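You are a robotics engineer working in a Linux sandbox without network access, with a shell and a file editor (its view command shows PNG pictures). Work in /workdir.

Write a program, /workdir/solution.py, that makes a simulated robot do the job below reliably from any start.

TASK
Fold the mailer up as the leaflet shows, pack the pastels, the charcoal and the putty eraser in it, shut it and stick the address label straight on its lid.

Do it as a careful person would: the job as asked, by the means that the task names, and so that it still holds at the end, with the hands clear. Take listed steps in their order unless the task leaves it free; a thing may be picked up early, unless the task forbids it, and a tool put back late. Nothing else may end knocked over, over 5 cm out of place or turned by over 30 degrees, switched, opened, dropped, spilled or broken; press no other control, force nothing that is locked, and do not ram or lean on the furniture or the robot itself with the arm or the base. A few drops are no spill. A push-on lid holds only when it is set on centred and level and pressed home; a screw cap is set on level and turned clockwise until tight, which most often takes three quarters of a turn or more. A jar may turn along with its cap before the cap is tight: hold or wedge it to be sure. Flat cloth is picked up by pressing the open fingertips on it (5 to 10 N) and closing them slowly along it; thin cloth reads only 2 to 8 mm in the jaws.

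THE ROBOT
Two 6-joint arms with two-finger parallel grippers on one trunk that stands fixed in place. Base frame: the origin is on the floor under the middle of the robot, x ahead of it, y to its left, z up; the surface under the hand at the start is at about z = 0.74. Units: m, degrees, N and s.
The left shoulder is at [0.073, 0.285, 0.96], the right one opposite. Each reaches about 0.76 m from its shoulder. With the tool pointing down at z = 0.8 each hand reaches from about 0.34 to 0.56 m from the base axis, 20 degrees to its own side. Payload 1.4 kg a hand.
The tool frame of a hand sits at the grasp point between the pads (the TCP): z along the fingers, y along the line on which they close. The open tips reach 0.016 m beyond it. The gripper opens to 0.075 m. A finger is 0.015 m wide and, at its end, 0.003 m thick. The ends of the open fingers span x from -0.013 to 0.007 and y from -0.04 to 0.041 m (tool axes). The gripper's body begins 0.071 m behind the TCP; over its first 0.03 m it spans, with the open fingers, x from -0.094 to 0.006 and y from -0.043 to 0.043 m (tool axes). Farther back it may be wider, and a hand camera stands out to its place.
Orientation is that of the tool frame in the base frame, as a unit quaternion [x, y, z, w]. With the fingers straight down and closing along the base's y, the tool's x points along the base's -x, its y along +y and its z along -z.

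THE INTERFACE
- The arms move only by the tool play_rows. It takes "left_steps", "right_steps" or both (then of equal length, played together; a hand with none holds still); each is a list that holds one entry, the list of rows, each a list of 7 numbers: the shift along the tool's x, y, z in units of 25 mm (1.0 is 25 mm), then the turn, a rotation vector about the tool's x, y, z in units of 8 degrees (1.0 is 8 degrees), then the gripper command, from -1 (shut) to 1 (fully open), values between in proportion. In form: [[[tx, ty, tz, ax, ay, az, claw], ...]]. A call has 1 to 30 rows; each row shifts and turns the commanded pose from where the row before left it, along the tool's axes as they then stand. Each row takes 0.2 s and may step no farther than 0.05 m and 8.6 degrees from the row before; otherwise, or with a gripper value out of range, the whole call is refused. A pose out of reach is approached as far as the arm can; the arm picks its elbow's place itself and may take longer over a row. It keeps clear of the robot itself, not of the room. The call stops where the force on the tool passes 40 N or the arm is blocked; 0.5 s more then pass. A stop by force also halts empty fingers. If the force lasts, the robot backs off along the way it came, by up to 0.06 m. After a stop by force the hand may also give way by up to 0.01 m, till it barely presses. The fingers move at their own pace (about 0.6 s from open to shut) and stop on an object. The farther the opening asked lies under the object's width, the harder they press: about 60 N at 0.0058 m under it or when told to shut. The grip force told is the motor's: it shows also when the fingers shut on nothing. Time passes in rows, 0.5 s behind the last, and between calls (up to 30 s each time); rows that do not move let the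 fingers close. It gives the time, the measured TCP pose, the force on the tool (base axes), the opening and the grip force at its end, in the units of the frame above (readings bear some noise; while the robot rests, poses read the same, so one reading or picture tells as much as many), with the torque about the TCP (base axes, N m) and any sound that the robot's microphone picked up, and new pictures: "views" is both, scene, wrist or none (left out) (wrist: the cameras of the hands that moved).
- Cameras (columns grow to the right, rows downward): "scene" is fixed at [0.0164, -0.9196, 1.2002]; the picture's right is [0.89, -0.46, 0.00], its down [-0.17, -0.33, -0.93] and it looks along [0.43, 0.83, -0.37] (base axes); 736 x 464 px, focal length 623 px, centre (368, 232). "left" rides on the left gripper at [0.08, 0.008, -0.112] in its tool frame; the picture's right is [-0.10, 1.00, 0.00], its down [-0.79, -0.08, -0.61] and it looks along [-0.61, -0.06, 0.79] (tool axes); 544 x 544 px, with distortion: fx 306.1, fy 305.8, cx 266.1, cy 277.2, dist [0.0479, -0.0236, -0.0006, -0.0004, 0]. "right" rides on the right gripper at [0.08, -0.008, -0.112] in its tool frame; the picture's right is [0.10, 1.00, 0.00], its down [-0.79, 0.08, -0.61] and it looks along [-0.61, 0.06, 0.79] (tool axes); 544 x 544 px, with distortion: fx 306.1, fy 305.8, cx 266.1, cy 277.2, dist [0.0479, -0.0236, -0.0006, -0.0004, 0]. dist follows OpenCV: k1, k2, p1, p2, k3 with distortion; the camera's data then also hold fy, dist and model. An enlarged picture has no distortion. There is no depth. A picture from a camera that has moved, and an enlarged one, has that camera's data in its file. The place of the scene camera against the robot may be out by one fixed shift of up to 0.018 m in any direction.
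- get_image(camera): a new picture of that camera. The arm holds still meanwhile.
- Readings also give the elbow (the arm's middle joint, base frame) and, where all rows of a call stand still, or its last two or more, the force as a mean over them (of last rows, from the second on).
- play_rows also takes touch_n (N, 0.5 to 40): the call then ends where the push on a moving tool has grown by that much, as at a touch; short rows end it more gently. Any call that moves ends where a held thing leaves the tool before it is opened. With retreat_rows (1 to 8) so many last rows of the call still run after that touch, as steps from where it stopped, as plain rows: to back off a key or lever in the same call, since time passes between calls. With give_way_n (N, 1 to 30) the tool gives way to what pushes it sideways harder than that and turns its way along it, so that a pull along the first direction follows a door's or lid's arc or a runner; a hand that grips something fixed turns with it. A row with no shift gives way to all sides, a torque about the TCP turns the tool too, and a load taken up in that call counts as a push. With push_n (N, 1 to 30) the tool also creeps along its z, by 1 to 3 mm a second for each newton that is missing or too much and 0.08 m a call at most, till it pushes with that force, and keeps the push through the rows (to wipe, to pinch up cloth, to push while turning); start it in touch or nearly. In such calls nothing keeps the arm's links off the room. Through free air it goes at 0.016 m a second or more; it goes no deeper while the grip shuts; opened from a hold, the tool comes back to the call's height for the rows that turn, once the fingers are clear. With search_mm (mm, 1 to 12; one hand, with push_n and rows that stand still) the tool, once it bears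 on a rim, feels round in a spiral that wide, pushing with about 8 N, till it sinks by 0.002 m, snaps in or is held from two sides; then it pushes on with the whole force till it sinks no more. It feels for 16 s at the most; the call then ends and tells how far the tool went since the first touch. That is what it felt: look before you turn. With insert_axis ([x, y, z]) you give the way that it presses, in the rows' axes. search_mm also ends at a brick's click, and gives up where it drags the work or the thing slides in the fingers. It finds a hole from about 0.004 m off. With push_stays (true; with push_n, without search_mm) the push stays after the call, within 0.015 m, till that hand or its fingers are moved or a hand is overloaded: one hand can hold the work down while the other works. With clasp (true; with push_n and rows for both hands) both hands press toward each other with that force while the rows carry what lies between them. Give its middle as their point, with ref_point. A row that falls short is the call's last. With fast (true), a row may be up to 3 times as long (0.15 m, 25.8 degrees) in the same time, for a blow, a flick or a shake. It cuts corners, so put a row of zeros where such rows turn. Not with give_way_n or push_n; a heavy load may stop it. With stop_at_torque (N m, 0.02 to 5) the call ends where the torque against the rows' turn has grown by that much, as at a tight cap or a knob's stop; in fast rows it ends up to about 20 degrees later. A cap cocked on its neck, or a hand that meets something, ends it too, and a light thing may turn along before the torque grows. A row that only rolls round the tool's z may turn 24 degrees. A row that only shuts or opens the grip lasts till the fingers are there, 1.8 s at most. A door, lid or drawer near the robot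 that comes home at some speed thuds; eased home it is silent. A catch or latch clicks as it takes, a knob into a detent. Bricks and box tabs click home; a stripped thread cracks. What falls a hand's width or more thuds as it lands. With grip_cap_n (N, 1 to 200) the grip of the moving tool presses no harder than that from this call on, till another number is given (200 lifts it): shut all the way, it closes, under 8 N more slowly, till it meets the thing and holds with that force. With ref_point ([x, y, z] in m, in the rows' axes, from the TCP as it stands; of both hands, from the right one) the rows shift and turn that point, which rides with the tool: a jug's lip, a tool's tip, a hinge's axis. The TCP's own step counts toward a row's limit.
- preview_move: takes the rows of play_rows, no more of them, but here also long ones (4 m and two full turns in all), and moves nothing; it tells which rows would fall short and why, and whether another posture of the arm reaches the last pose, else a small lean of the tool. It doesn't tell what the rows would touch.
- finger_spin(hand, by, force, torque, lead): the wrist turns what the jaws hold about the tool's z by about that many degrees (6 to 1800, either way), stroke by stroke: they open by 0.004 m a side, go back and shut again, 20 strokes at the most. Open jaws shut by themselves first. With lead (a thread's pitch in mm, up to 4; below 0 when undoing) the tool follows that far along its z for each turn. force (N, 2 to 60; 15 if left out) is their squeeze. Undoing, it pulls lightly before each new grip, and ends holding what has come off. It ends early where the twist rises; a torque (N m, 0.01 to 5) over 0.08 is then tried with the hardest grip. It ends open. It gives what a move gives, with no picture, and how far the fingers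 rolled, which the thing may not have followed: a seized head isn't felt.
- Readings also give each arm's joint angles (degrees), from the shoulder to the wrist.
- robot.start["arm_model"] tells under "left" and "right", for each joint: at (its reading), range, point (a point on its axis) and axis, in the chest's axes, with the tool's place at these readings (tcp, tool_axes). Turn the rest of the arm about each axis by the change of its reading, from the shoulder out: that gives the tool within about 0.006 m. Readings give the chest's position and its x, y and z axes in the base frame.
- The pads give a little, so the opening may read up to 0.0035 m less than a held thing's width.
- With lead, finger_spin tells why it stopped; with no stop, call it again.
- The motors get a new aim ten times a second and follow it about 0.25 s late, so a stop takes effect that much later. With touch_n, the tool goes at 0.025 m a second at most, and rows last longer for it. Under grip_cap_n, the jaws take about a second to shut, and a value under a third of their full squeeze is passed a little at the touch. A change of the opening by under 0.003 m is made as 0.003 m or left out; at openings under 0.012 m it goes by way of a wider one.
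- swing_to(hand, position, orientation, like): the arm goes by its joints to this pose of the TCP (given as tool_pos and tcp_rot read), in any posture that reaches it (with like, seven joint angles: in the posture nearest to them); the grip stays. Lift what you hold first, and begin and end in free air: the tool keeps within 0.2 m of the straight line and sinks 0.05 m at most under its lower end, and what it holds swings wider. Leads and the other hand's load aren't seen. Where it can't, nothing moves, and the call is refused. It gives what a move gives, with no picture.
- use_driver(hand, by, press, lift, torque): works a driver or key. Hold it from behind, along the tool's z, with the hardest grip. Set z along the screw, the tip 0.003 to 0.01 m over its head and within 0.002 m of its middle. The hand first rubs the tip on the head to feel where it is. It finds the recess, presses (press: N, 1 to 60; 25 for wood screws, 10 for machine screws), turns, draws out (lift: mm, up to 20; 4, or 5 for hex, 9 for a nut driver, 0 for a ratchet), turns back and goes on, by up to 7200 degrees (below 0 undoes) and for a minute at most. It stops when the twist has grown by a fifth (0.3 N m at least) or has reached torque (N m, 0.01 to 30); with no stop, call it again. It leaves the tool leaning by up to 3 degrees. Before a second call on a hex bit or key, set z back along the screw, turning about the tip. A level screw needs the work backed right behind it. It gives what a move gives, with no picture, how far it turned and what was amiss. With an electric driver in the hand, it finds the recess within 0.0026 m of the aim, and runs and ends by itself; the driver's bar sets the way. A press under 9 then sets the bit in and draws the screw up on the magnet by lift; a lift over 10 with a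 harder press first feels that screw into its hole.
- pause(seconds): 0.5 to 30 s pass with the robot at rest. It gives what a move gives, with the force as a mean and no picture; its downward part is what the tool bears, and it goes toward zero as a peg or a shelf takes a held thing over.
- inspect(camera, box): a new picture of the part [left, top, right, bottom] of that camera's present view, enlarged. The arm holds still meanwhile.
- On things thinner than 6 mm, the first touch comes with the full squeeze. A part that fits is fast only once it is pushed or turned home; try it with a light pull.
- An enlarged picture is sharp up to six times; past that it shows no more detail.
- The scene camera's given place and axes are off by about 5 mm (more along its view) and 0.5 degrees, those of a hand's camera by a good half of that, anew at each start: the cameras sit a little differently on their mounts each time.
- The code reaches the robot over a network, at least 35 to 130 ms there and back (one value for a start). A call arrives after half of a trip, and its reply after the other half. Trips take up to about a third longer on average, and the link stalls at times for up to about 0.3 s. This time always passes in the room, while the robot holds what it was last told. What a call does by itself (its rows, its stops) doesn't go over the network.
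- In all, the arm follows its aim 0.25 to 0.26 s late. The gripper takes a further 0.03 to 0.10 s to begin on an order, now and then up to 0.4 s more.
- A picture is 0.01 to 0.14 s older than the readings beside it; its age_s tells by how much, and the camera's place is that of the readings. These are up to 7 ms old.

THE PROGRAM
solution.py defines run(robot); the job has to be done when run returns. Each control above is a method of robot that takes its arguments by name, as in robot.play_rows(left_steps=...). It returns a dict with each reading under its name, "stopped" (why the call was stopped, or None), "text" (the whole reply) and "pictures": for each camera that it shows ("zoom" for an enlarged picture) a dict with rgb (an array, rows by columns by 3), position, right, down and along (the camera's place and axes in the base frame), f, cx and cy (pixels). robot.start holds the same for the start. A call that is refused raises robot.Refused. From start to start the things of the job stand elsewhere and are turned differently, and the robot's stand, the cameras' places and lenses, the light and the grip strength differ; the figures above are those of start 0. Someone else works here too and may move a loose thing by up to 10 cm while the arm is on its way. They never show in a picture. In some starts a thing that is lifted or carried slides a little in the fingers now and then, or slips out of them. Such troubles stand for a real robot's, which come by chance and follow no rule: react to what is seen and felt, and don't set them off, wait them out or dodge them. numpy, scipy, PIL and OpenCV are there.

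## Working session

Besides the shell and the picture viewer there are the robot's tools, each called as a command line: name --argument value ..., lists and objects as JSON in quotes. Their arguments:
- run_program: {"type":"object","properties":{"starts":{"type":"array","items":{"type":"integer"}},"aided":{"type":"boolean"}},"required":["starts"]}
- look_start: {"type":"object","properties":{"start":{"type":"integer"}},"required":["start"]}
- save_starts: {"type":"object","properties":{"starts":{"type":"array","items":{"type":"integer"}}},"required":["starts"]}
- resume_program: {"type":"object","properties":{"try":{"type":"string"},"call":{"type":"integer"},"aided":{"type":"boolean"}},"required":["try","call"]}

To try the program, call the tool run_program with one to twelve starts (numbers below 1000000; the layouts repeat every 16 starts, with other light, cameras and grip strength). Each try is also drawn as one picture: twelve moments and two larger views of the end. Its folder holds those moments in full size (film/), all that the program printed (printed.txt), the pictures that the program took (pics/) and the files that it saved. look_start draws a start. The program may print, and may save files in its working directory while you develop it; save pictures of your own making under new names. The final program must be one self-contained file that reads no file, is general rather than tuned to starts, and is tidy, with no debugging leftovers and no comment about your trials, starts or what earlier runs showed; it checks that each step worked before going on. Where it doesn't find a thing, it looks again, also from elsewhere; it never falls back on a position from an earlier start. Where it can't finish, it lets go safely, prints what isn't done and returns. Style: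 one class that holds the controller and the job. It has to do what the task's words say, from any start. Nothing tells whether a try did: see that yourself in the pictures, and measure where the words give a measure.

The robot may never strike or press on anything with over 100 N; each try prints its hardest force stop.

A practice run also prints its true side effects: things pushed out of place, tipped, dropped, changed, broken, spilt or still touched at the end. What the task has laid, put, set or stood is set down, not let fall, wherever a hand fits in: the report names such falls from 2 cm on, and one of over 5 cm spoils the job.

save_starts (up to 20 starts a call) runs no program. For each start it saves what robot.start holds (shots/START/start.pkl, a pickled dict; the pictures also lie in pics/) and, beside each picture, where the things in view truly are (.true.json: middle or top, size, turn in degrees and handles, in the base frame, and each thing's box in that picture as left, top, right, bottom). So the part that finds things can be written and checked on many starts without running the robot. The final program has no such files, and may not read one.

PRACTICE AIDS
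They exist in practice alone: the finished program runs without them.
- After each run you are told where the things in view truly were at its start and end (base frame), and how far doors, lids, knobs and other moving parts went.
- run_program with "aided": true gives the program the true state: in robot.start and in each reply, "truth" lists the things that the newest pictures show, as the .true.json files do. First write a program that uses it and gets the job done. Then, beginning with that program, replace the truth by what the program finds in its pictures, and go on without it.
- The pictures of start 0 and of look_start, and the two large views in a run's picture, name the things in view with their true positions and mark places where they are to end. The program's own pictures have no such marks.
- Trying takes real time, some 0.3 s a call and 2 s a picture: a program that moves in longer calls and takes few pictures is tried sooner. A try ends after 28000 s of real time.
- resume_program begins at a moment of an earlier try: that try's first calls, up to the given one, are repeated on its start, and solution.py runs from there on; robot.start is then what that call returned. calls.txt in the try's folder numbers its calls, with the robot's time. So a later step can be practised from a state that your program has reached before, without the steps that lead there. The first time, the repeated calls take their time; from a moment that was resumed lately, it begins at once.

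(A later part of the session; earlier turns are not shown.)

run_program --starts '[144,145,146,147,148,149,150,151,152,153,154,155]' --aided true

```text
start 144: the program ran to its end; ended at 1518 s after 648 calls; force stops 0; side effects: none; picture: runs/117_start144/film.png
truly, at the start (base frame, m): mailer middle [0.307, -0.049, 0.741], turned -68.0 degrees; pastels middle [0.428, -0.384, 0.757], turned -81.0 degrees; mailer inside top [0.311, -0.048, 0.743], turned -68.0 degrees; charcoal middle [0.354, -0.392, 0.756], turned -87.0 degrees; putty eraser middle [0.291, -0.409, 0.756], turned -76.0 degrees; label middle [0.348, 0.33, 0.815], turned -90.0 degrees; mailer left outer wall middle [0.257, 0.075, 0.741], turned to -0.0 degrees (shut 90.0, open 0.0); mailer front wall middle [0.22, -0.084, 0.741], turned to 0.0 degrees (shut 90.0, open 0.0); mailer left front ear middle [0.175, 0.029, 0.741], turned to -0.0 degrees (shut 90.0, open 0.0); mailer back wall middle [0.395, -0.014, 0.741], turned to -0.0 degrees (shut 90.0, open 0.0); mailer left wall top middle [0.243, 0.111, 0.741], turned to 0.0 degrees (shut 90.0, open 0.0); mailer left back ear middle [0.348, 0.098, 0.741], turned to 0.0 degrees (shut 90.0, open 0.0); mailer left inner wall middle [0.229, 0.147, 0.741], turned to 0.0 degrees (shut 90.0, open 0.0); mailer right outer wall middle [0.357, -0.174, 0.741], turned to -0.0 degrees (shut 90.0, open 0.0); mailer right front ear middle [0.266, -0.197, 0.741], turned to -0.0 degrees (shut 90.0, open 0.0); mailer right back ear middle [0.439, -0.127, 0.741], turned to 0.0 degrees (shut 90.0, open 0.0)
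truly, at the end (base frame, m): mailer middle [0.387, 0.046, 0.741], turned -103.0 degrees; label middle [0.39, 0.04, 0.812], turned -104.0 degrees; label feeder middle [0.374, 0.33, 0.777], turned -90.0 degrees; picking board middle [0.363, -0.391, 0.744], turned -84.0 degrees; mailer left wall top middle [0.409, 0.138, 0.813], turned to 86.5 degrees (shut 90.0, open 0.0); mailer left front ear middle [0.377, 0.146, 0.776], turned to 89.5 degrees (shut 90.0, open 0.0); folded orange t-shirt middle [0.372, 0.535, 0.771], turned -89.0 degrees; mailer left outer wall middle [0.41, 0.142, 0.777], turned to 89.6 degrees (shut 90.0, open 0.0); mailer left lid wing middle [0.409, 0.13, 0.784], turned to 89.2 degrees (shut 90.0, open 0.0); mailer left inner wall middle [0.408, 0.135, 0.778], turned to 92.9 degrees (shut 90.0, open 0.0); folded orange t-shirt middle [0.381, 0.528, 0.75], turned -91.0 degrees; mailer right wall top middle [0.366, -0.047, 0.813], turned to 87.0 degrees (shut 90.0, open 0.0); mailer front wall middle [0.33, 0.059, 0.777], turned to 89.4 degrees (shut 90.0, open 0.0); mailer lid middle [0.388, 0.046, 0.81], turned to 91.5 degrees (shut 90.0, open 0.0); mailer leaflet middle [0.631, -0.384, 0.873], turned -90.0 degrees; mailer right outer wall middle [0.365, -0.05, 0.777], turned to 89.6 degrees (shut 90.0, open 0.0)
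truly, parts that move: mailer left outer wall turns from 90 (shut) to 0 (open) degrees: -0 at the start, -0 to 90.3 on the way, 89.6 at the end; mailer front wall turns from 90 (shut) to 0 (open) degrees: 0 at the start, 0 to 154.5 on the way, 89.4 at the end; mailer left front ear turns from 90 (shut) to 0 (open) degrees: -0 at the start, -56.7 to 142.9 on the way, 89.5 at the end; mailer back wall turns from 90 (shut) to 0 (open) degrees: -0 at the start, -0 to 144.7 on the way, 90.8 at the end; mailer left wall top turns from 90 (shut) to 0 (open) degrees: 0 at the start, -0.4 to 99.3 on the way, 86.5 at the end; mailer left back ear turns from 90 (shut) to 0 (open) degrees: 0 at the start, -20.5 to 146.3 on the way, 89.5 at the end; mailer left inner wall turns from 90 (shut) to 0 (open) degrees: 0 at the start, 0 to 106.9 on the way, 92.9 at the end; mailer right outer wall turns from 90 (shut) to 0 (open) degrees: -0 at the start, -0.1 to 90.2 on the way, 89.6 at the end
Trouble: the fingers don't hold the charcoal
The mailer is folded, packed, shut and labelled.

start 145: the program ran to its end; ended at 858 s after 344 calls; force stops 0; side effects: none; picture: runs/117_start145/film.png
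truly, at the start (base frame, m): mailer middle [0.401, 0.117, 0.741], turned -88.0 degrees; pastels middle [0.435, -0.28, 0.757], turned -111.0 degrees; mailer inside top [0.405, 0.117, 0.743], turned -88.0 degrees; charcoal middle [0.366, -0.25, 0.756], turned -117.0 degrees; putty eraser middle [0.304, -0.233, 0.756], turned -106.0 degrees; label middle [0.348, 0.48, 0.815], turned -90.0 degrees; mailer left front ear middle [0.304, 0.235, 0.741], turned to -0.0 degrees (shut 90.0, open 0.0); mailer front wall middle [0.307, 0.114, 0.741], turned to 0.0 degrees (shut 90.0, open 0.0); mailer left outer wall middle [0.396, 0.251, 0.741], turned to -0.0 degrees (shut 90.0, open 0.0); mailer left wall top middle [0.395, 0.29, 0.741], turned to 0.0 degrees (shut 90.0, open 0.0); mailer left back ear middle [0.49, 0.242, 0.741], turned to 0.0 degrees (shut 90.0, open 0.0); mailer left inner wall middle [0.394, 0.328, 0.741], turned to 0.0 degrees (shut 90.0, open 0.0); mailer back wall middle [0.496, 0.121, 0.741], turned to -0.0 degrees (shut 90.0, open 0.0); mailer right front ear middle [0.313, -0.007, 0.741], turned to -0.0 degrees (shut 90.0, open 0.0); mailer right outer wall middle [0.406, -0.017, 0.741], turned to -0.0 degrees (shut 90.0, open 0.0); mailer right wall top middle [0.408, -0.055, 0.741], turned to 0.0 degrees (shut 90.0, open 0.0)
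truly, at the end (base frame, m): mailer middle [0.279, 0.133, 0.741], turned -91.0 degrees; pastels middle [0.435, -0.28, 0.757], turned -111.0 degrees; mailer inside top [0.283, 0.133, 0.743], turned -91.0 degrees; charcoal middle [0.366, -0.25, 0.756], turned -117.0 degrees; putty eraser middle [0.304, -0.233, 0.756], turned -106.0 degrees; label middle [0.348, 0.48, 0.815], turned -90.0 degrees; mailer left lid wing middle [0.384, 0.245, 0.863], turned to -0.2 degrees (shut 90.0, open 0.0); mailer left front ear middle [0.25, 0.229, 0.775], turned to 89.2 degrees (shut 90.0, open 0.0); mailer left back ear middle [0.327, 0.226, 0.783], turned to 92.4 degrees (shut 90.0, open 0.0); mailer left wall top middle [0.283, 0.306, 0.742], turned to 0.3 degrees (shut 90.0, open 0.0); mailer left outer wall middle [0.282, 0.267, 0.742], turned to 0.4 degrees (shut 90.0, open 0.0); mailer left inner wall middle [0.284, 0.344, 0.743], turned to 0.2 degrees (shut 90.0, open 0.0); mailer lid middle [0.381, 0.131, 0.863], turned to 0.6 degrees (shut 90.0, open 0.0); mailer tuck flap middle [0.41, 0.13, 0.947], turned to 1.1 degrees (shut 90.0, open 0.0); mailer front wall middle [0.222, 0.135, 0.777], turned to 92.3 degrees (shut 90.0, open 0.0); picking board middle [0.376, -0.254, 0.744], turned -114.0 degrees
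truly, parts that move: mailer left front ear turns from 90 (shut) to 0 (open) degrees: -0 at the start, -55.2 to 149.5 on the way, 89.2 at the end; mailer front wall turns from 90 (shut) to 0 (open) degrees: 0 at the start, 0 to 154.1 on the way, 92.3 at the end; mailer left outer wall turns from 90 (shut) to 0 (open) degrees: -0 at the start, -0 to 1.3 on the way, 0.4 at the end; mailer left wall top turns from 90 (shut) to 0 (open) degrees: 0 at the start, 0 to 0.3 on the way, 0.3 at the end; mailer left back ear turns from 90 (shut) to 0 (open) degrees: 0 at the start, -25.6 to 154.8 on the way, 92.4 at the end; mailer left inner wall turns from 90 (shut) to 0 (open) degrees: 0 at the start, 0 to 0.2 on the way, 0.2 at the end; mailer back wall turns from 90 (shut) to 0 (open) degrees: -0 at the start, -0 to 145 on the way, 70.2 at the end; mailer right front ear turns from 90 (shut) to 0 (open) degrees: -0 at the start, -55.2 to 148.2 on the way, 88.3 at the end
Trouble: the mailer isn't seen where it was
Trouble: an arm fell short of its aim
Trouble: the mailer isn't seen where it was
Trouble: the mailer isn't seen where it was
Trouble: an arm fell short of its aim
Not done: roll in one side; roll in the other side; set the mailer ready; pack the charcoal; pack the pastels; pack the putty eraser; fold the tuck flap; fold the right wing; fold the left wing; shut the lid; lay the label on the lid; press the label on

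start 146: the program ran to its end; ended at 1448 s after 628 calls; force stops 0; side effects: none; picture: runs/117_start146/film.png
truly, at the start (base frame, m): mailer middle [0.336, -0.048, 0.741], turned -62.0 degrees; pastels middle [0.386, -0.415, 0.757], turned -84.0 degrees; mailer inside top [0.34, -0.046, 0.743], turned -62.0 degrees; charcoal middle [0.311, -0.418, 0.756], turned -90.0 degrees; putty eraser middle [0.248, -0.431, 0.756], turned -79.0 degrees; label middle [0.348, 0.28, 0.815], turned -90.0 degrees; mailer front wall middle [0.253, -0.093, 0.741], turned to 0.0 degrees (shut 90.0, open 0.0); mailer left front ear middle [0.197, 0.015, 0.741], turned to -0.0 degrees (shut 90.0, open 0.0); mailer left outer wall middle [0.273, 0.07, 0.741], turned to -0.0 degrees (shut 90.0, open 0.0); mailer left wall top middle [0.254, 0.104, 0.741], turned to 0.0 degrees (shut 90.0, open 0.0); picking board middle [0.321, -0.418, 0.744], turned -87.0 degrees; mailer back wall middle [0.42, -0.003, 0.741], turned to -0.0 degrees (shut 90.0, open 0.0); mailer right front ear middle [0.312, -0.199, 0.741], turned to -0.0 degrees (shut 90.0, open 0.0); mailer left back ear middle [0.361, 0.103, 0.741], turned to 0.0 degrees (shut 90.0, open 0.0); mailer left inner wall middle [0.236, 0.138, 0.741], turned to 0.0 degrees (shut 90.0, open 0.0); mailer right outer wall middle [0.4, -0.166, 0.741], turned to -0.0 degrees (shut 90.0, open 0.0)
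truly, at the end (base frame, m): mailer middle [0.377, 0.049, 0.741], turned -102.0 degrees; label middle [0.378, 0.04, 0.812], turned -104.0 degrees; label feeder middle [0.374, 0.28, 0.777], turned -90.0 degrees; picking board middle [0.322, -0.418, 0.744], turned -87.0 degrees; folded orange t-shirt middle [0.372, 0.485, 0.771], turned -89.0 degrees; mailer left wall top middle [0.398, 0.142, 0.813], turned to 88.3 degrees (shut 90.0, open 0.0); folded orange t-shirt middle [0.381, 0.478, 0.75], turned -91.0 degrees; mailer left front ear middle [0.365, 0.149, 0.776], turned to 89.5 degrees (shut 90.0, open 0.0); mailer left outer wall middle [0.398, 0.145, 0.777], turned to 89.6 degrees (shut 90.0, open 0.0); mailer left lid wing middle [0.397, 0.134, 0.784], turned to 89.2 degrees (shut 90.0, open 0.0); mailer left inner wall middle [0.397, 0.138, 0.778], turned to 91.1 degrees (shut 90.0, open 0.0); mailer lid middle [0.378, 0.049, 0.81], turned to 91.5 degrees (shut 90.0, open 0.0); mailer front wall middle [0.319, 0.062, 0.777], turned to 89.4 degrees (shut 90.0, open 0.0); mailer right wall top middle [0.357, -0.044, 0.813], turned to 87.8 degrees (shut 90.0, open 0.0); mailer leaflet middle [0.629, -0.435, 0.873], turned -90.0 degrees; mailer right outer wall middle [0.356, -0.047, 0.777], turned to 89.6 degrees (shut 90.0, open 0.0)
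truly, parts that move: mailer front wall turns from 90 (shut) to 0 (open) degrees: 0 at the start, 0 to 153.7 on the way, 89.4 at the end; mailer left front ear turns from 90 (shut) to 0 (open) degrees: -0 at the start, -54 to 141.4 on the way, 89.5 at the end; mailer left outer wall turns from 90 (shut) to 0 (open) degrees: -0 at the start, -0 to 90.3 on the way, 89.6 at the end; mailer left wall top turns from 90 (shut) to 0 (open) degrees: 0 at the start, -0.3 to 99.3 on the way, 88.3 at the end; mailer back wall turns from 90 (shut) to 0 (open) degrees: -0 at the start, -0 to 144 on the way, 90.8 at the end; mailer right front ear turns from 90 (shut) to 0 (open) degrees: -0 at the start, -54 to 151.4 on the way, 89.5 at the end; mailer left back ear turns from 90 (shut) to 0 (open) degrees: 0 at the start, -18 to 149.4 on the way, 89.5 at the end; mailer left inner wall turns from 90 (shut) to 0 (open) degrees: 0 at the start, 0 to 108.4 on the way, 91.1 at the end
Trouble: the lid's left wing isn't folded in
The mailer is folded, packed, shut and labelled.

start 147: the program ran to its end; ended at 1391 s after 592 calls; force stops 0; side effects: none; picture: runs/117_start147/film.png
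truly, at the start (base frame, m): mailer middle [0.345, 0.098, 0.741], turned -106.0 degrees; pastels middle [0.501, -0.347, 0.757], turned -96.0 degrees; mailer inside top [0.349, 0.097, 0.743], turned -106.0 degrees; charcoal middle [0.427, -0.336, 0.756], turned -102.0 degrees; putty eraser middle [0.362, -0.336, 0.756], turned -91.0 degrees; label middle [0.398, 0.43, 0.815], turned -90.0 degrees; mailer right inner wall middle [0.286, -0.105, 0.741], turned to 0.0 degrees (shut 90.0, open 0.0); mailer front wall middle [0.255, 0.124, 0.741], turned to 0.0 degrees (shut 90.0, open 0.0); mailer right wall top middle [0.297, -0.068, 0.741], turned to 0.0 degrees (shut 90.0, open 0.0); mailer right front ear middle [0.222, 0.007, 0.741], turned to -0.0 degrees (shut 90.0, open 0.0); mailer right back ear middle [0.401, -0.045, 0.741], turned to 0.0 degrees (shut 90.0, open 0.0); mailer right outer wall middle [0.308, -0.031, 0.741], turned to -0.0 degrees (shut 90.0, open 0.0); picking board middle [0.437, -0.337, 0.744], turned -99.0 degrees; mailer right lid wing middle [0.493, -0.064, 0.741], turned to 0.0 degrees (shut 90.0, open 0.0); mailer left front ear middle [0.29, 0.24, 0.741], turned to -0.0 degrees (shut 90.0, open 0.0); mailer back wall middle [0.436, 0.071, 0.741], turned to -0.0 degrees (shut 90.0, open 0.0)
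truly, at the end (base frame, m): label middle [0.387, 0.035, 0.812], turned -103.0 degrees; label feeder middle [0.424, 0.43, 0.777], turned -90.0 degrees; picking board middle [0.437, -0.337, 0.744], turned -99.0 degrees; mailer left wall top middle [0.409, 0.132, 0.813], turned to 84.7 degrees (shut 90.0, open 0.0); mailer left inner wall middle [0.408, 0.129, 0.778], turned to 94.7 degrees (shut 90.0, open 0.0); mailer right wall top middle [0.366, -0.053, 0.813], turned to 89.2 degrees (shut 90.0, open 0.0); mailer front wall middle [0.33, 0.053, 0.777], turned to 89.4 degrees (shut 90.0, open 0.0); mailer lid middle [0.388, 0.04, 0.81], turned to 91.5 degrees (shut 90.0, open 0.0); mailer right outer wall middle [0.366, -0.056, 0.777], turned to 89.6 degrees (shut 90.0, open 0.0); mailer right lid wing middle [0.37, -0.046, 0.784], turned to 89.2 degrees (shut 90.0, open 0.0); folded orange t-shirt middle [0.422, 0.635, 0.771], turned -89.0 degrees; folded orange t-shirt middle [0.431, 0.628, 0.75], turned -91.0 degrees; mailer back wall middle [0.445, 0.027, 0.777], turned to 90.8 degrees (shut 90.0, open 0.0); mailer leaflet middle [0.697, -0.281, 0.873], turned -92.0 degrees
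truly, parts that move: mailer right inner wall turns from 90 (shut) to 0 (open) degrees: 0 at the start, 0 to 107.3 on the way, 90.2 at the end; mailer front wall turns from 90 (shut) to 0 (open) degrees: 0 at the start, 0 to 152.2 on the way, 89.4 at the end; mailer right wall top turns from 90 (shut) to 0 (open) degrees: 0 at the start, -0.2 to 99.1 on the way, 89.2 at the end; mailer right front ear turns from 90 (shut) to 0 (open) degrees: -0 at the start, -48.9 to 140.2 on the way, 89.5 at the end; mailer right back ear turns from 90 (shut) to 0 (open) degrees: 0 at the start, -21.8 to 146.5 on the way, 89.5 at the end; mailer right outer wall turns from 90 (shut) to 0 (open) degrees: -0 at the start, -0 to 90.3 on the way, 89.6 at the end; mailer right lid wing turns from 90 (shut) to 0 (open) degrees: 0 at the start, -0.7 to 146.7 on the way, 89.2 at the end; mailer left front ear turns from 90 (shut) to 0 (open) degrees: -0 at the start, -48.9 to 152.8 on the way, 89.5 at the end
The mailer is folded, packed, shut and labelled.

start 148: the program ran to its end; ended at 1471 s after 620 calls; force stops 0; side effects: none; picture: runs/117_start148/film.png
truly, at the start (base frame, m): mailer middle [0.277, 0.12, 0.741], turned -95.0 degrees; pastels middle [0.418, -0.348, 0.757], turned -107.0 degrees; mailer inside top [0.281, 0.12, 0.743], turned -95.0 degrees; charcoal middle [0.347, -0.323, 0.756], turned -113.0 degrees; putty eraser middle [0.283, -0.311, 0.756], turned -102.0 degrees; label middle [0.348, 0.43, 0.815], turned -90.0 degrees; mailer back wall middle [0.371, 0.111, 0.741], turned to -0.0 degrees (shut 90.0, open 0.0); mailer right back ear middle [0.359, -0.009, 0.741], turned to 0.0 degrees (shut 90.0, open 0.0); mailer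 right outer wall middle [0.265, -0.013, 0.741], turned to -0.0 degrees (shut 90.0, open 0.0); mailer right inner wall middle [0.257, -0.09, 0.741], turned to 0.0 degrees (shut 90.0, open 0.0); picking board middle [0.356, -0.326, 0.744], turned -110.0 degrees; mailer lid middle [0.464, 0.103, 0.741], turned to -0.0 degrees (shut 90.0, open 0.0); mailer front wall middle [0.183, 0.129, 0.741], turned to -0.0 degrees (shut 90.0, open 0.0); mailer right wall top middle [0.261, -0.052, 0.741], turned to 0.0 degrees (shut 90.0, open 0.0); mailer left back ear middle [0.381, 0.232, 0.741], turned to 0.0 degrees (shut 90.0, open 0.0); mailer right lid wing middle [0.453, -0.01, 0.741], turned to 0.0 degrees (shut 90.0, open 0.0)
truly, at the end (base frame, m): label middle [0.396, 0.039, 0.812], turned -100.0 degrees; label feeder middle [0.374, 0.43, 0.777], turned -90.0 degrees; picking board middle [0.356, -0.326, 0.744], turned -110.0 degrees; mailer left wall top middle [0.412, 0.138, 0.813], turned to 85.4 degrees (shut 90.0, open 0.0); mailer left outer wall middle [0.413, 0.141, 0.777], turned to 89.6 degrees (shut 90.0, open 0.0); mailer left inner wall middle [0.411, 0.134, 0.778], turned to 94.0 degrees (shut 90.0, open 0.0); mailer right wall top middle [0.376, -0.05, 0.813], turned to 88.8 degrees (shut 90.0, open 0.0); mailer front wall middle [0.336, 0.055, 0.777], turned to 89.4 degrees (shut 90.0, open 0.0); mailer lid middle [0.395, 0.044, 0.81], turned to 91.4 degrees (shut 90.0, open 0.0); mailer leaflet middle [0.629, -0.285, 0.873], turned -90.0 degrees; mailer right outer wall middle [0.376, -0.053, 0.777], turned to 89.6 degrees (shut 90.0, open 0.0); mailer right lid wing middle [0.379, -0.042, 0.784], turned to 89.2 degrees (shut 90.0, open 0.0); folded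 orange t-shirt middle [0.372, 0.635, 0.771], turned -89.0 degrees; folded orange t-shirt middle [0.381, 0.628, 0.75], turned -91.0 degrees; mailer back wall middle [0.452, 0.033, 0.777], turned to 90.9 degrees (shut 90.0, open 0.0)
truly, parts that move: mailer back wall turns from 90 (shut) to 0 (open) degrees: -0 at the start, -0 to 144.9 on the way, 90.9 at the end; mailer right back ear turns from 90 (shut) to 0 (open) degrees: 0 at the start, -20.4 to 145.4 on the way, 89.5 at the end; mailer right outer wall turns from 90 (shut) to 0 (open) degrees: -0 at the start, -0.1 to 90.3 on the way, 89.6 at the end; mailer right inner wall turns from 90 (shut) to 0 (open) degrees: 0 at the start, 0 to 107.6 on the way, 90.6 at the end; mailer lid turns from 90 (shut) to 0 (open) degrees: -0 at the start, -42.9 to 91.5 on the way, 91.4 at the end; mailer front wall turns from 90 (shut) to 0 (open) degrees: -0 at the start, -0 to 152.2 on the way, 89.4 at the end; mailer right wall top turns from 90 (shut) to 0 (open) degrees: 0 at the start, -0.4 to 99.4 on the way, 88.8 at the end; mailer left back ear turns from 90 (shut) to 0 (open) degrees: 0 at the start, -8.8 to 144.1 on the way, 89.5 at the end
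The mailer is folded, packed, shut and labelled.

start 149: the program ran to its end; ended at 1550 s after 676 calls; force stops 0; side effects: none; picture: runs/117_start149/film.png
truly, at the start (base frame, m): mailer middle [0.252, 0.032, 0.741], turned -72.0 degrees; pastels middle [0.391, -0.285, 0.757], turned -67.0 degrees; mailer inside top [0.256, 0.033, 0.743], turned -72.0 degrees; charcoal middle [0.32, -0.311, 0.756], turned -73.0 degrees; putty eraser middle [0.263, -0.342, 0.756], turned -62.0 degrees; label middle [0.298, 0.38, 0.815], turned -90.0 degrees; mailer back wall middle [0.342, 0.062, 0.741], turned to -0.0 degrees (shut 90.0, open 0.0); mailer front wall middle [0.162, 0.002, 0.741], turned to -0.0 degrees (shut 90.0, open 0.0); mailer left outer wall middle [0.21, 0.159, 0.741], turned to -0.0 degrees (shut 90.0, open 0.0); picking board middle [0.329, -0.307, 0.744], turned -70.0 degrees; mailer right inner wall middle [0.318, -0.168, 0.741], turned to 0.0 degrees (shut 90.0, open 0.0); mailer left back ear middle [0.302, 0.177, 0.741], turned to 0.0 degrees (shut 90.0, open 0.0); mailer right wall top middle [0.306, -0.132, 0.741], turned to 0.0 degrees (shut 90.0, open 0.0); mailer right outer wall middle [0.294, -0.095, 0.741], turned to -0.0 degrees (shut 90.0, open 0.0); mailer right back ear middle [0.378, -0.054, 0.741], turned to 0.0 degrees (shut 90.0, open 0.0); mailer left wall top middle [0.197, 0.196, 0.741], turned to 0.0 degrees (shut 90.0, open 0.0)
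truly, at the end (base frame, m): mailer middle [0.387, 0.045, 0.741], turned -102.0 degrees; label middle [0.386, 0.037, 0.812], turned -101.0 degrees; label feeder middle [0.324, 0.38, 0.777], turned -90.0 degrees; picking board middle [0.336, -0.324, 0.744], turned -77.0 degrees; mailer left wall top middle [0.407, 0.138, 0.813], turned to 85.4 degrees (shut 90.0, open 0.0); mailer left front ear middle [0.375, 0.145, 0.776], turned to 89.5 degrees (shut 90.0, open 0.0); mailer left outer wall middle [0.408, 0.141, 0.777], turned to 89.6 degrees (shut 90.0, open 0.0); mailer left lid wing middle [0.407, 0.13, 0.784], turned to 89.2 degrees (shut 90.0, open 0.0); mailer left inner wall middle [0.406, 0.134, 0.778], turned to 94.0 degrees (shut 90.0, open 0.0); mailer leaflet middle [0.587, -0.332, 0.873], turned -92.0 degrees; folded orange t-shirt middle [0.322, 0.586, 0.771], turned -89.0 degrees; folded orange t-shirt middle [0.332, 0.578, 0.75], turned -91.0 degrees; mailer right wall top middle [0.367, -0.048, 0.813], turned to 89.1 degrees (shut 90.0, open 0.0); mailer front wall middle [0.329, 0.057, 0.777], turned to 89.4 degrees (shut 90.0, open 0.0); mailer lid middle [0.388, 0.045, 0.81], turned to 91.5 degrees (shut 90.0, open 0.0); mailer right outer wall middle [0.366, -0.051, 0.777], turned to 89.6 degrees (shut 90.0, open 0.0)
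truly, parts that move: mailer back wall turns from 90 (shut) to 0 (open) degrees: -0 at the start, -0 to 147.8 on the way, 90.8 at the end; mailer front wall turns from 90 (shut) to 0 (open) degrees: -0 at the start, -0 to 154.2 on the way, 89.4 at the end; mailer left outer wall turns from 90 (shut) to 0 (open) degrees: -0 at the start, -0.7 to 90.3 on the way, 89.6 at the end; mailer right inner wall turns from 90 (shut) to 0 (open) degrees: 0 at the start, -0.1 to 110.7 on the way, 90.3 at the end; mailer left back ear turns from 90 (shut) to 0 (open) degrees: 0 at the start, -13.5 to 141.2 on the way, 89.5 at the end; mailer right wall top turns from 90 (shut) to 0 (open) degrees: 0 at the start, -0.1 to 99.1 on the way, 89.1 at the end; mailer right outer wall turns from 90 (shut) to 0 (open) degrees: -0 at the start, -0 to 90.3 on the way, 89.6 at the end; mailer right back ear turns from 90 (shut) to 0 (open) degrees: 0 at the start, -27.8 to 158.2 on the way, 89.5 at the end
Trouble: the right side's tabs haven't clicked home
Trouble: the fingers don't hold the pastels
The mailer is folded, packed, shut and labelled.

start 150: the program ran to its end; ended at 1339 s after 581 calls; force stops 0; side effects: none; picture: runs/117_start150/film.png
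truly, at the start (base frame, m): mailer middle [0.304, 0.042, 0.741], turned -73.0 degrees; pastels middle [0.426, -0.358, 0.757], turned -91.0 degrees; mailer inside top [0.308, 0.043, 0.743], turned -73.0 degrees; charcoal middle [0.351, -0.353, 0.756], turned -97.0 degrees; putty eraser middle [0.286, -0.359, 0.756], turned -86.0 degrees; label middle [0.348, 0.43, 0.815], turned -90.0 degrees; mailer front wall middle [0.214, 0.014, 0.741], turned to 0.0 degrees (shut 90.0, open 0.0); mailer left outer wall middle [0.264, 0.17, 0.741], turned to -0.0 degrees (shut 90.0, open 0.0); mailer right inner wall middle [0.367, -0.16, 0.741], turned to 0.0 degrees (shut 90.0, open 0.0); mailer left front ear middle [0.179, 0.13, 0.741], turned to -0.0 degrees (shut 90.0, open 0.0); mailer back wall middle [0.394, 0.07, 0.741], turned to -0.0 degrees (shut 90.0, open 0.0); picking board middle [0.361, -0.354, 0.744], turned -94.0 degrees; mailer right wall top middle [0.356, -0.123, 0.741], turned to 0.0 degrees (shut 90.0, open 0.0); mailer left wall top middle [0.252, 0.207, 0.741], turned to 0.0 degrees (shut 90.0, open 0.0); mailer left back ear middle [0.357, 0.186, 0.741], turned to 0.0 degrees (shut 90.0, open 0.0); mailer right outer wall middle [0.344, -0.086, 0.741], turned to -0.0 degrees (shut 90.0, open 0.0)
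truly, at the end (base frame, m): label middle [0.39, 0.036, 0.812], turned -104.0 degrees; label feeder middle [0.374, 0.43, 0.777], turned -90.0 degrees; picking board middle [0.361, -0.353, 0.744], turned -94.0 degrees; mailer left wall top middle [0.414, 0.137, 0.813], turned to 87.2 degrees (shut 90.0, open 0.0); mailer left inner wall middle [0.413, 0.134, 0.778], turned to 92.2 degrees (shut 90.0, open 0.0); mailer right wall top middle [0.369, -0.048, 0.813], turned to 88.8 degrees (shut 90.0, open 0.0); mailer front wall middle [0.334, 0.059, 0.777], turned to 89.4 degrees (shut 90.0, open 0.0); mailer lid middle [0.392, 0.045, 0.81], turned to 91.5 degrees (shut 90.0, open 0.0); mailer leaflet middle [0.629, -0.285, 0.873], turned -90.0 degrees; mailer right outer wall middle [0.368, -0.051, 0.777], turned to 89.6 degrees (shut 90.0, open 0.0); mailer right lid wing middle [0.372, -0.04, 0.784], turned to 89.2 degrees (shut 90.0, open 0.0); folded orange t-shirt middle [0.372, 0.635, 0.771], turned -89.0 degrees; folded orange t-shirt middle [0.381, 0.628, 0.75], turned -91.0 degrees; mailer back wall middle [0.448, 0.031, 0.777], turned to 90.8 degrees (shut 90.0, open 0.0)
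truly, parts that move: mailer front wall turns from 90 (shut) to 0 (open) degrees: 0 at the start, 0 to 152.7 on the way, 89.4 at the end; mailer left outer wall turns from 90 (shut) to 0 (open) degrees: -0 at the start, -0.9 to 90.2 on the way, 89.6 at the end; mailer right inner wall turns from 90 (shut) to 0 (open) degrees: 0 at the start, 0 to 111 on the way, 90.6 at the end; mailer left front ear turns from 90 (shut) to 0 (open) degrees: -0 at the start, -50.6 to 148.6 on the way, 89.5 at the end; mailer back wall turns from 90 (shut) to 0 (open) degrees: -0 at the start, -0 to 145.7 on the way, 90.8 at the end; mailer right wall top turns from 90 (shut) to 0 (open) degrees: 0 at the start, -0.3 to 99 on the way, 88.8 at the end; mailer left wall top turns from 90 (shut) to 0 (open) degrees: 0 at the start, -0.1 to 99.3 on the way, 87.2 at the end; mailer left back ear turns from 90 (shut) to 0 (open) degrees: 0 at the start, -10 to 142.9 on the way, 89.5 at the end
The mailer is folded, packed, shut and labelled.

start 151: the program ran to its end; ended at 1382 s after 591 calls; force stops 0; side effects: none; picture: runs/117_start151/film.png
truly, at the start (base frame, m): mailer middle [0.454, -0.063, 0.741], turned -57.0 degrees; pastels middle [0.541, -0.469, 0.757], turned -108.0 degrees; mailer inside top [0.458, -0.061, 0.743], turned -57.0 degrees; charcoal middle [0.471, -0.442, 0.756], turned -114.0 degrees; putty eraser middle [0.408, -0.429, 0.756], turned -103.0 degrees; label middle [0.448, 0.33, 0.815], turned -90.0 degrees; label feeder middle [0.474, 0.33, 0.777], turned -90.0 degrees; folded orange t-shirt middle [0.472, 0.535, 0.771], turned -89.0 degrees; folded orange t-shirt middle [0.481, 0.528, 0.75], turned -91.0 degrees;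 mailer left inner wall middle [0.34, 0.115, 0.741], turned to 0.0 degrees (shut 90.0, open 0.0); mailer left wall top middle [0.361, 0.083, 0.741], turned to 0.0 degrees (shut 90.0, open 0.0); mailer left back ear middle [0.467, 0.09, 0.741], turned to 0.0 degrees (shut 90.0, open 0.0); mailer left outer wall middle [0.382, 0.05, 0.741], turned to -0.0 degrees (shut 90.0, open 0.0); picking board middle [0.48, -0.446, 0.744], turned -111.0 degrees; mailer left lid wing middle [0.551, 0.134, 0.741], turned to 0.0 degrees (shut 90.0, open 0.0); mailer left front ear middle [0.31, -0.011, 0.741], turned to -0.0 degrees (shut 90.0, open 0.0)
truly, at the end (base frame, m): label middle [0.383, 0.044, 0.812], turned -101.0 degrees; label feeder middle [0.474, 0.33, 0.777], turned -90.0 degrees; mailer left wall top middle [0.404, 0.147, 0.813], turned to 88.2 degrees (shut 90.0, open 0.0); mailer left outer wall middle [0.405, 0.151, 0.777], turned to 89.6 degrees (shut 90.0, open 0.0); mailer left lid wing middle [0.404, 0.139, 0.784], turned to 89.2 degrees (shut 90.0, open 0.0); mailer left inner wall middle [0.403, 0.144, 0.778], turned to 91.2 degrees (shut 90.0, open 0.0); picking board middle [0.48, -0.446, 0.744], turned -111.0 degrees; folded orange t-shirt middle [0.472, 0.535, 0.771], turned -89.0 degrees; folded orange t-shirt middle [0.481, 0.528, 0.75], turned -91.0 degrees; mailer lid middle [0.386, 0.054, 0.81], turned to 91.5 degrees (shut 90.0, open 0.0); mailer front wall middle [0.327, 0.066, 0.777], turned to 89.4 degrees (shut 90.0, open 0.0); mailer right wall top middle [0.367, -0.039, 0.813], turned to 82.7 degrees (shut 90.0, open 0.0); mailer right outer wall middle [0.366, -0.043, 0.777], turned to 89.7 degrees (shut 90.0, open 0.0); mailer right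 lid wing middle [0.37, -0.032, 0.784], turned to 89.2 degrees (shut 90.0, open 0.0); mailer back wall middle [0.443, 0.043, 0.777], turned to 90.8 degrees (shut 90.0, open 0.0); mailer leaflet middle [0.729, -0.385, 0.873], turned -90.0 degrees
truly, parts that move: mailer left inner wall turns from 90 (shut) to 0 (open) degrees: 0 at the start, 0 to 111.9 on the way, 91.2 at the end; mailer left wall top turns from 90 (shut) to 0 (open) degrees: 0 at the start, 0 to 99.2 on the way, 88.2 at the end; mailer left back ear turns from 90 (shut) to 0 (open) degrees: 0 at the start, -19.4 to 134.8 on the way, 89.5 at the end; mailer left outer wall turns from 90 (shut) to 0 (open) degrees: -0 at the start, -0 to 90.3 on the way, 89.6 at the end; mailer left lid wing turns from 90 (shut) to 0 (open) degrees: 0 at the start, -1.5 to 146.8 on the way, 89.2 at the end; mailer left front ear turns from 90 (shut) to 0 (open) degrees: -0 at the start, -51.7 to 144 on the way, 89.5 at the end; mailer right front ear turns from 90 (shut) to 0 (open) degrees: -0 at the start, -51.7 to 144.9 on the way, 89.5 at the end; mailer front wall turns from 90 (shut) to 0 (open) degrees: 0 at the start, 0 to 153 on the way, 89.4 at the end
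The mailer is folded, packed, shut and labelled.

start 152: the program ran to its end; ended at 1496 s after 665 calls; force stops 1, the hardest at 46 N; side effects: none; picture: runs/117_start152/film.png
truly, at the start (base frame, m): mailer middle [0.415, 0.09, 0.741], turned -90.0 degrees; pastels middle [0.46, -0.344, 0.757], turned -123.0 degrees; mailer inside top [0.419, 0.09, 0.743], turned -90.0 degrees; charcoal middle [0.399, -0.3, 0.756], turned -129.0 degrees; putty eraser middle [0.341, -0.271, 0.756], turned -118.0 degrees; label middle [0.398, 0.43, 0.815], turned -90.0 degrees; mailer right front ear middle [0.323, -0.031, 0.741], turned to -0.0 degrees (shut 90.0, open 0.0); mailer right inner wall middle [0.416, -0.121, 0.741], turned to 0.0 degrees (shut 90.0, open 0.0); mailer right wall top middle [0.416, -0.083, 0.741], turned to 0.0 degrees (shut 90.0, open 0.0); mailer right outer wall middle [0.416, -0.044, 0.741], turned to -0.0 degrees (shut 90.0, open 0.0); label feeder middle [0.424, 0.43, 0.777], turned -90.0 degrees; picking board middle [0.407, -0.306, 0.744], turned -126.0 degrees; mailer front wall middle [0.321, 0.09, 0.741], turned to 0.0 degrees (shut 90.0, open 0.0); mailer right back ear middle [0.509, -0.031, 0.741], turned to 0.0 degrees (shut 90.0, open 0.0); folded orange t-shirt middle [0.422, 0.635, 0.771], turned -89.0 degrees; mailer left inner wall middle [0.415, 0.301, 0.741], turned to 0.0 degrees (shut 90.0, open 0.0)
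truly, at the end (base frame, m): label middle [0.372, 0.034, 0.813], turned -103.0 degrees; label feeder middle [0.424, 0.43, 0.777], turned -90.0 degrees; picking board middle [0.407, -0.306, 0.744], turned -126.0 degrees; mailer left wall top middle [0.397, 0.137, 0.813], turned to 87.9 degrees (shut 90.0, open 0.0); mailer left inner wall middle [0.396, 0.133, 0.778], turned to 91.5 degrees (shut 90.0, open 0.0); mailer right wall top middle [0.357, -0.049, 0.813], turned to 89.4 degrees (shut 90.0, open 0.0); mailer lid middle [0.377, 0.044, 0.81], turned to 91.4 degrees (shut 90.0, open 0.0); mailer front wall middle [0.319, 0.056, 0.777], turned to 89.5 degrees (shut 90.0, open 0.0); mailer right outer wall middle [0.356, -0.052, 0.777], turned to 89.6 degrees (shut 90.0, open 0.0); mailer right lid wing middle [0.36, -0.042, 0.784], turned to 89.2 degrees (shut 90.0, open 0.0); folded orange t-shirt middle [0.422, 0.635, 0.771], turned -89.0 degrees; folded orange t-shirt middle [0.431, 0.628, 0.75], turned -91.0 degrees; mailer back wall middle [0.434, 0.032, 0.777], turned to 90.9 degrees (shut 90.0, open 0.0); mailer leaflet middle [0.679, -0.286, 0.873], turned -90.0 degrees
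truly, parts that move: mailer right front ear turns from 90 (shut) to 0 (open) degrees: -0 at the start, -43.7 to 139.7 on the way, 89.5 at the end; mailer right inner wall turns from 90 (shut) to 0 (open) degrees: 0 at the start, 0 to 108 on the way, 90 at the end; mailer right wall top turns from 90 (shut) to 0 (open) degrees: 0 at the start, 0 to 99.2 on the way, 89.4 at the end; mailer right outer wall turns from 90 (shut) to 0 (open) degrees: -0 at the start, -0 to 90.5 on the way, 89.6 at the end; mailer front wall turns from 90 (shut) to 0 (open) degrees: 0 at the start, 0 to 150.8 on the way, 89.5 at the end; mailer right back ear turns from 90 (shut) to 0 (open) degrees: 0 at the start, -19.5 to 146.5 on the way, 89.5 at the end; mailer left inner wall turns from 90 (shut) to 0 (open) degrees: 0 at the start, 0 to 108 on the way, 91.5 at the end; mailer left wall top turns from 90 (shut) to 0 (open) degrees: 0 at the start, -0.3 to 99.1 on the way, 87.9 at the end
Trouble: the right side's tabs haven't clicked home
Trouble: stopped in row 24 (right hand): the force on the tool passed its limit at 46 N (the readings are from after the stop); the commanded pose is now the measured one
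Trouble: the fingers don't hold the putty eraser
The mailer is folded, packed, shut and labelled.

start 153: the program ran to its end; ended at 1454 s after 637 calls; force stops 0; side effects: none; picture: runs/117_start153/film.png
truly, at the start (base frame, m): mailer middle [0.294, 0.007, 0.741], turned -96.0 degrees; pastels middle [0.463, -0.331, 0.757], turned -86.0 degrees; mailer inside top [0.298, 0.006, 0.743], turned -96.0 degrees; charcoal middle [0.388, -0.332, 0.756], turned -92.0 degrees; putty eraser middle [0.325, -0.344, 0.756], turned -81.0 degrees; label middle [0.348, 0.38, 0.815], turned -90.0 degrees; mailer front wall middle [0.2, 0.016, 0.741], turned to -0.0 degrees (shut 90.0, open 0.0); picking board middle [0.398, -0.332, 0.744], turned -89.0 degrees; mailer left outer wall middle [0.307, 0.14, 0.741], turned to -0.0 degrees (shut 90.0, open 0.0); mailer right inner wall middle [0.272, -0.203, 0.741], turned to 0.0 degrees (shut 90.0, open 0.0); mailer left front ear middle [0.213, 0.137, 0.741], turned to -0.0 degrees (shut 90.0, open 0.0); mailer back wall middle [0.388, -0.003, 0.741], turned to -0.0 degrees (shut 90.0, open 0.0); mailer right wall top middle [0.276, -0.165, 0.741], turned to 0.0 degrees (shut 90.0, open 0.0); mailer right back ear middle [0.374, -0.123, 0.741], turned to 0.0 degrees (shut 90.0, open 0.0); mailer left wall top middle [0.311, 0.179, 0.741], turned to 0.0 degrees (shut 90.0, open 0.0); mailer left back ear middle [0.398, 0.118, 0.741], turned to 0.0 degrees (shut 90.0, open 0.0)
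truly, at the end (base frame, m): label middle [0.401, 0.039, 0.812], turned -104.0 degrees; label feeder middle [0.374, 0.38, 0.777], turned -90.0 degrees; picking board middle [0.399, -0.332, 0.744], turned -89.0 degrees; mailer left wall top middle [0.424, 0.141, 0.813], turned to 88.2 degrees (shut 90.0, open 0.0); mailer left outer wall middle [0.425, 0.144, 0.777], turned to 89.6 degrees (shut 90.0, open 0.0); mailer left inner wall middle [0.423, 0.137, 0.778], turned to 91.2 degrees (shut 90.0, open 0.0); folded orange t-shirt middle [0.372, 0.585, 0.771], turned -89.0 degrees; folded orange t-shirt middle [0.381, 0.578, 0.75], turned -91.0 degrees; mailer right wall top middle [0.379, -0.044, 0.813], turned to 88.7 degrees (shut 90.0, open 0.0); mailer front wall middle [0.344, 0.062, 0.777], turned to 89.4 degrees (shut 90.0, open 0.0); mailer leaflet middle [0.635, -0.341, 0.873], turned -91.0 degrees; mailer lid middle [0.402, 0.048, 0.81], turned to 91.4 degrees (shut 90.0, open 0.0); mailer right outer wall middle [0.378, -0.048, 0.777], turned to 89.6 degrees (shut 90.0, open 0.0); mailer right lid wing middle [0.382, -0.037, 0.784], turned to 89.2 degrees (shut 90.0, open 0.0); mailer back wall middle [0.458, 0.034, 0.777], turned to 90.9 degrees (shut 90.0, open 0.0)
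truly, parts that move: mailer front wall turns from 90 (shut) to 0 (open) degrees: -0 at the start, -0 to 154 on the way, 89.4 at the end; mailer left outer wall turns from 90 (shut) to 0 (open) degrees: -0 at the start, -0.1 to 90.3 on the way, 89.6 at the end; mailer right inner wall turns from 90 (shut) to 0 (open) degrees: 0 at the start, 0 to 109.8 on the way, 90.7 at the end; mailer left front ear turns from 90 (shut) to 0 (open) degrees: -0 at the start, -54.9 to 146.5 on the way, 89.5 at the end; mailer back wall turns from 90 (shut) to 0 (open) degrees: -0 at the start, -0 to 147.3 on the way, 90.9 at the end; mailer right wall top turns from 90 (shut) to 0 (open) degrees: 0 at the start, 0 to 99.3 on the way, 88.7 at the end; mailer right back ear turns from 90 (shut) to 0 (open) degrees: 0 at the start, -27 to 148.8 on the way, 89.5 at the end; mailer left wall top turns from 90 (shut) to 0 (open) degrees: 0 at the start, -0.3 to 99.3 on the way, 88.2 at the end
Trouble: the camera has lost the pastels
The mailer is folded, packed, shut and labelled.

start 154: the program ran to its end; ended at 1389 s after 607 calls; force stops 0; side effects: none; picture: runs/117_start154/film.png
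truly, at the start (base frame, m): mailer middle [0.3, 0.011, 0.741], turned -95.0 degrees; pastels middle [0.39, -0.435, 0.757], turned -91.0 degrees; mailer inside top [0.304, 0.011, 0.743], turned -95.0 degrees; charcoal middle [0.315, -0.43, 0.756], turned -97.0 degrees; putty eraser middle [0.251, -0.436, 0.756], turned -86.0 degrees; label middle [0.298, 0.33, 0.815], turned -90.0 degrees; mailer front wall middle [0.206, 0.019, 0.741], turned to 0.0 degrees (shut 90.0, open 0.0); mailer right outer wall middle [0.289, -0.123, 0.741], turned to -0.0 degrees (shut 90.0, open 0.0); mailer right front ear middle [0.197, -0.102, 0.741], turned to -0.0 degrees (shut 90.0, open 0.0); mailer back wall middle [0.394, 0.003, 0.741], turned to -0.0 degrees (shut 90.0, open 0.0); mailer right wall top middle [0.286, -0.161, 0.741], turned to 0.0 degrees (shut 90.0, open 0.0); mailer right back ear middle [0.383, -0.118, 0.741], turned to 0.0 degrees (shut 90.0, open 0.0); mailer left front ear middle [0.217, 0.14, 0.741], turned to -0.0 degrees (shut 90.0, open 0.0); mailer left outer wall middle [0.311, 0.145, 0.741], turned to -0.0 degrees (shut 90.0, open 0.0); mailer right inner wall middle [0.283, -0.199, 0.741], turned to 0.0 degrees (shut 90.0, open 0.0); mailer left back ear middle [0.403, 0.124, 0.741], turned to 0.0 degrees (shut 90.0, open 0.0)
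truly, at the end (base frame, m): mailer middle [0.387, 0.045, 0.741], turned -102.0 degrees; label middle [0.391, 0.041, 0.812], turned -101.0 degrees; label feeder middle [0.324, 0.33, 0.777], turned -90.0 degrees; picking board middle [0.325, -0.431, 0.744], turned -94.0 degrees; mailer left wall top middle [0.407, 0.138, 0.813], turned to 87.9 degrees (shut 90.0, open 0.0); folded orange t-shirt middle [0.322, 0.535, 0.771], turned -89.0 degrees; mailer left front ear middle [0.375, 0.145, 0.776], turned to 89.5 degrees (shut 90.0, open 0.0); folded orange t-shirt middle [0.331, 0.528, 0.75], turned -91.0 degrees; mailer left outer wall middle [0.408, 0.141, 0.777], turned to 89.6 degrees (shut 90.0, open 0.0); mailer left lid wing middle [0.407, 0.13, 0.784], turned to 89.2 degrees (shut 90.0, open 0.0); mailer left inner wall middle [0.406, 0.134, 0.778], turned to 91.5 degrees (shut 90.0, open 0.0); mailer leaflet middle [0.583, -0.384, 0.873], turned -91.0 degrees; mailer right wall top middle [0.367, -0.048, 0.813], turned to 88.2 degrees (shut 90.0, open 0.0); mailer front wall middle [0.329, 0.058, 0.777], turned to 89.4 degrees (shut 90.0, open 0.0); mailer lid middle [0.387, 0.045, 0.81], turned to 91.3 degrees (shut 90.0, open 0.0); mailer right outer wall middle [0.366, -0.051, 0.777], turned to 89.6 degrees (shut 90.0, open 0.0)
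truly, parts that move: mailer front wall turns from 90 (shut) to 0 (open) degrees: 0 at the start, 0 to 155.6 on the way, 89.4 at the end; mailer right outer wall turns from 90 (shut) to 0 (open) degrees: -0 at the start, -0 to 90.3 on the way, 89.6 at the end; mailer right front ear turns from 90 (shut) to 0 (open) degrees: -0 at the start, -60.3 to 149.1 on the way, 89.5 at the end; mailer back wall turns from 90 (shut) to 0 (open) degrees: -0 at the start, -0 to 146.6 on the way, 91 at the end; mailer right wall top turns from 90 (shut) to 0 (open) degrees: 0 at the start, -0.3 to 99.2 on the way, 88.2 at the end; mailer right back ear turns from 90 (shut) to 0 (open) degrees: 0 at the start, -24.8 to 142 on the way, 89.5 at the end; mailer left front ear turns from 90 (shut) to 0 (open) degrees: -0 at the start, -60.3 to 140.9 on the way, 89.5 at the end; mailer left outer wall turns from 90 (shut) to 0 (open) degrees: -0 at the start, -0 to 90.3 on the way, 89.6 at the end
The mailer is folded, packed, shut and labelled.

start 155: the program ran to its end; ended at 1451 s after 595 calls; force stops 1, the hardest at 40 N; side effects: none; picture: runs/117_start155/film.png
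truly, at the start (base frame, m): mailer middle [0.353, 0.055, 0.741], turned -94.0 degrees; pastels middle [0.438, -0.364, 0.757], turned -88.0 degrees; mailer inside top [0.357, 0.055, 0.743], turned -94.0 degrees; charcoal middle [0.363, -0.362, 0.756], turned -94.0 degrees; putty eraser middle [0.299, -0.371, 0.756], turned -83.0 degrees; label middle [0.398, 0.38, 0.815], turned -90.0 degrees; mailer right inner wall middle [0.339, -0.155, 0.741], turned to 0.0 degrees (shut 90.0, open 0.0); mailer right wall top middle [0.342, -0.117, 0.741], turned to 0.0 degrees (shut 90.0, open 0.0); label feeder middle [0.424, 0.38, 0.777], turned -90.0 degrees; mailer right outer wall middle [0.344, -0.078, 0.741], turned to -0.0 degrees (shut 90.0, open 0.0); mailer right back ear middle [0.438, -0.072, 0.741], turned to 0.0 degrees (shut 90.0, open 0.0); mailer right front ear middle [0.252, -0.06, 0.741], turned to -0.0 degrees (shut 90.0, open 0.0); picking board middle [0.373, -0.362, 0.744], turned -91.0 degrees; mailer left inner wall middle [0.367, 0.266, 0.741], turned to 0.0 degrees (shut 90.0, open 0.0); folded orange t-shirt middle [0.422, 0.585, 0.771], turned -89.0 degrees; mailer left wall top middle [0.364, 0.228, 0.741], turned to 0.0 degrees (shut 90.0, open 0.0)
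truly, at the end (base frame, m): mailer middle [0.31, -0.01, 0.741], turned -77.0 degrees; pastels middle [0.301, 0.014, 0.752], turned -80.0 degrees; mailer inside top [0.314, -0.009, 0.743], turned -77.0 degrees; charcoal middle [0.348, 0.006, 0.751], turned -77.0 degrees; label middle [0.398, 0.38, 0.815], turned -90.0 degrees; mailer right lid wing middle [0.365, -0.09, 0.871], turned to 81.8 degrees (shut 90.0, open 0.0); mailer right wall top middle [0.331, -0.103, 0.813], turned to 88.2 degrees (shut 90.0, open 0.0); mailer tuck flap middle [0.343, -0.002, 0.938], turned to 71.9 degrees (shut 90.0, open 0.0); mailer right front ear middle [0.299, -0.11, 0.776], turned to 89.5 degrees (shut 90.0, open 0.0); mailer right outer wall middle [0.332, -0.106, 0.777], turned to 89.6 degrees (shut 90.0, open 0.0); mailer lid middle [0.37, 0.004, 0.87], turned to -2.5 degrees (shut 90.0, open 0.0); mailer front wall middle [0.252, -0.023, 0.777], turned to 89.5 degrees (shut 90.0, open 0.0); label feeder middle [0.424, 0.38, 0.777], turned -90.0 degrees; mailer back wall middle [0.368, 0.003, 0.777], turned to 90.0 degrees (shut 90.0, open 0.0); mailer left lid wing middle [0.325, 0.084, 0.871], turned to 87.2 degrees (shut 90.0, open 0.0); mailer left wall top middle [0.289, 0.083, 0.812], turned to 93.9 degrees (shut 90.0, open 0.0)
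truly, parts that move: mailer right inner wall turns from 90 (shut) to 0 (open) degrees: 0 at the start, 0 to 108.3 on the way, 91.2 at the end; mailer right wall top turns from 90 (shut) to 0 (open) degrees: 0 at the start, -0.3 to 99.1 on the way, 88.2 at the end; mailer right outer wall turns from 90 (shut) to 0 (open) degrees: -0 at the start, -0 to 90.2 on the way, 89.6 at the end; mailer right back ear turns from 90 (shut) to 0 (open) degrees: 0 at the start, -23.7 to 138.8 on the way, 89.5 at the end; mailer right front ear turns from 90 (shut) to 0 (open) degrees: -0 at the start, -50.3 to 141.9 on the way, 89.5 at the end; mailer left inner wall turns from 90 (shut) to 0 (open) degrees: 0 at the start, 0 to 107.4 on the way, 85.5 at the end; mailer left wall top turns from 90 (shut) to 0 (open) degrees: 0 at the start, -0.3 to 99.1 on the way, 93.9 at the end; mailer left outer wall turns from 90 (shut) to 0 (open) degrees: 0 at the start, -0.5 to 90.3 on the way, 89.6 at the end
Trouble: the lid's right wing isn't folded in
Trouble: the mailer has slid from under the lid's finger
Trouble: the mailer has slid from under the lid's finger
Trouble: the fingers have missed the front panel
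Trouble: stopped in row 2 (left hand): the force on the tool passed its limit at 40 N (the readings are from after the stop); the commanded pose is now the measured one
Trouble: the mailer has slid from under the lid's finger
Not done: shut the lid; lay the label on the lid; press the label on
```

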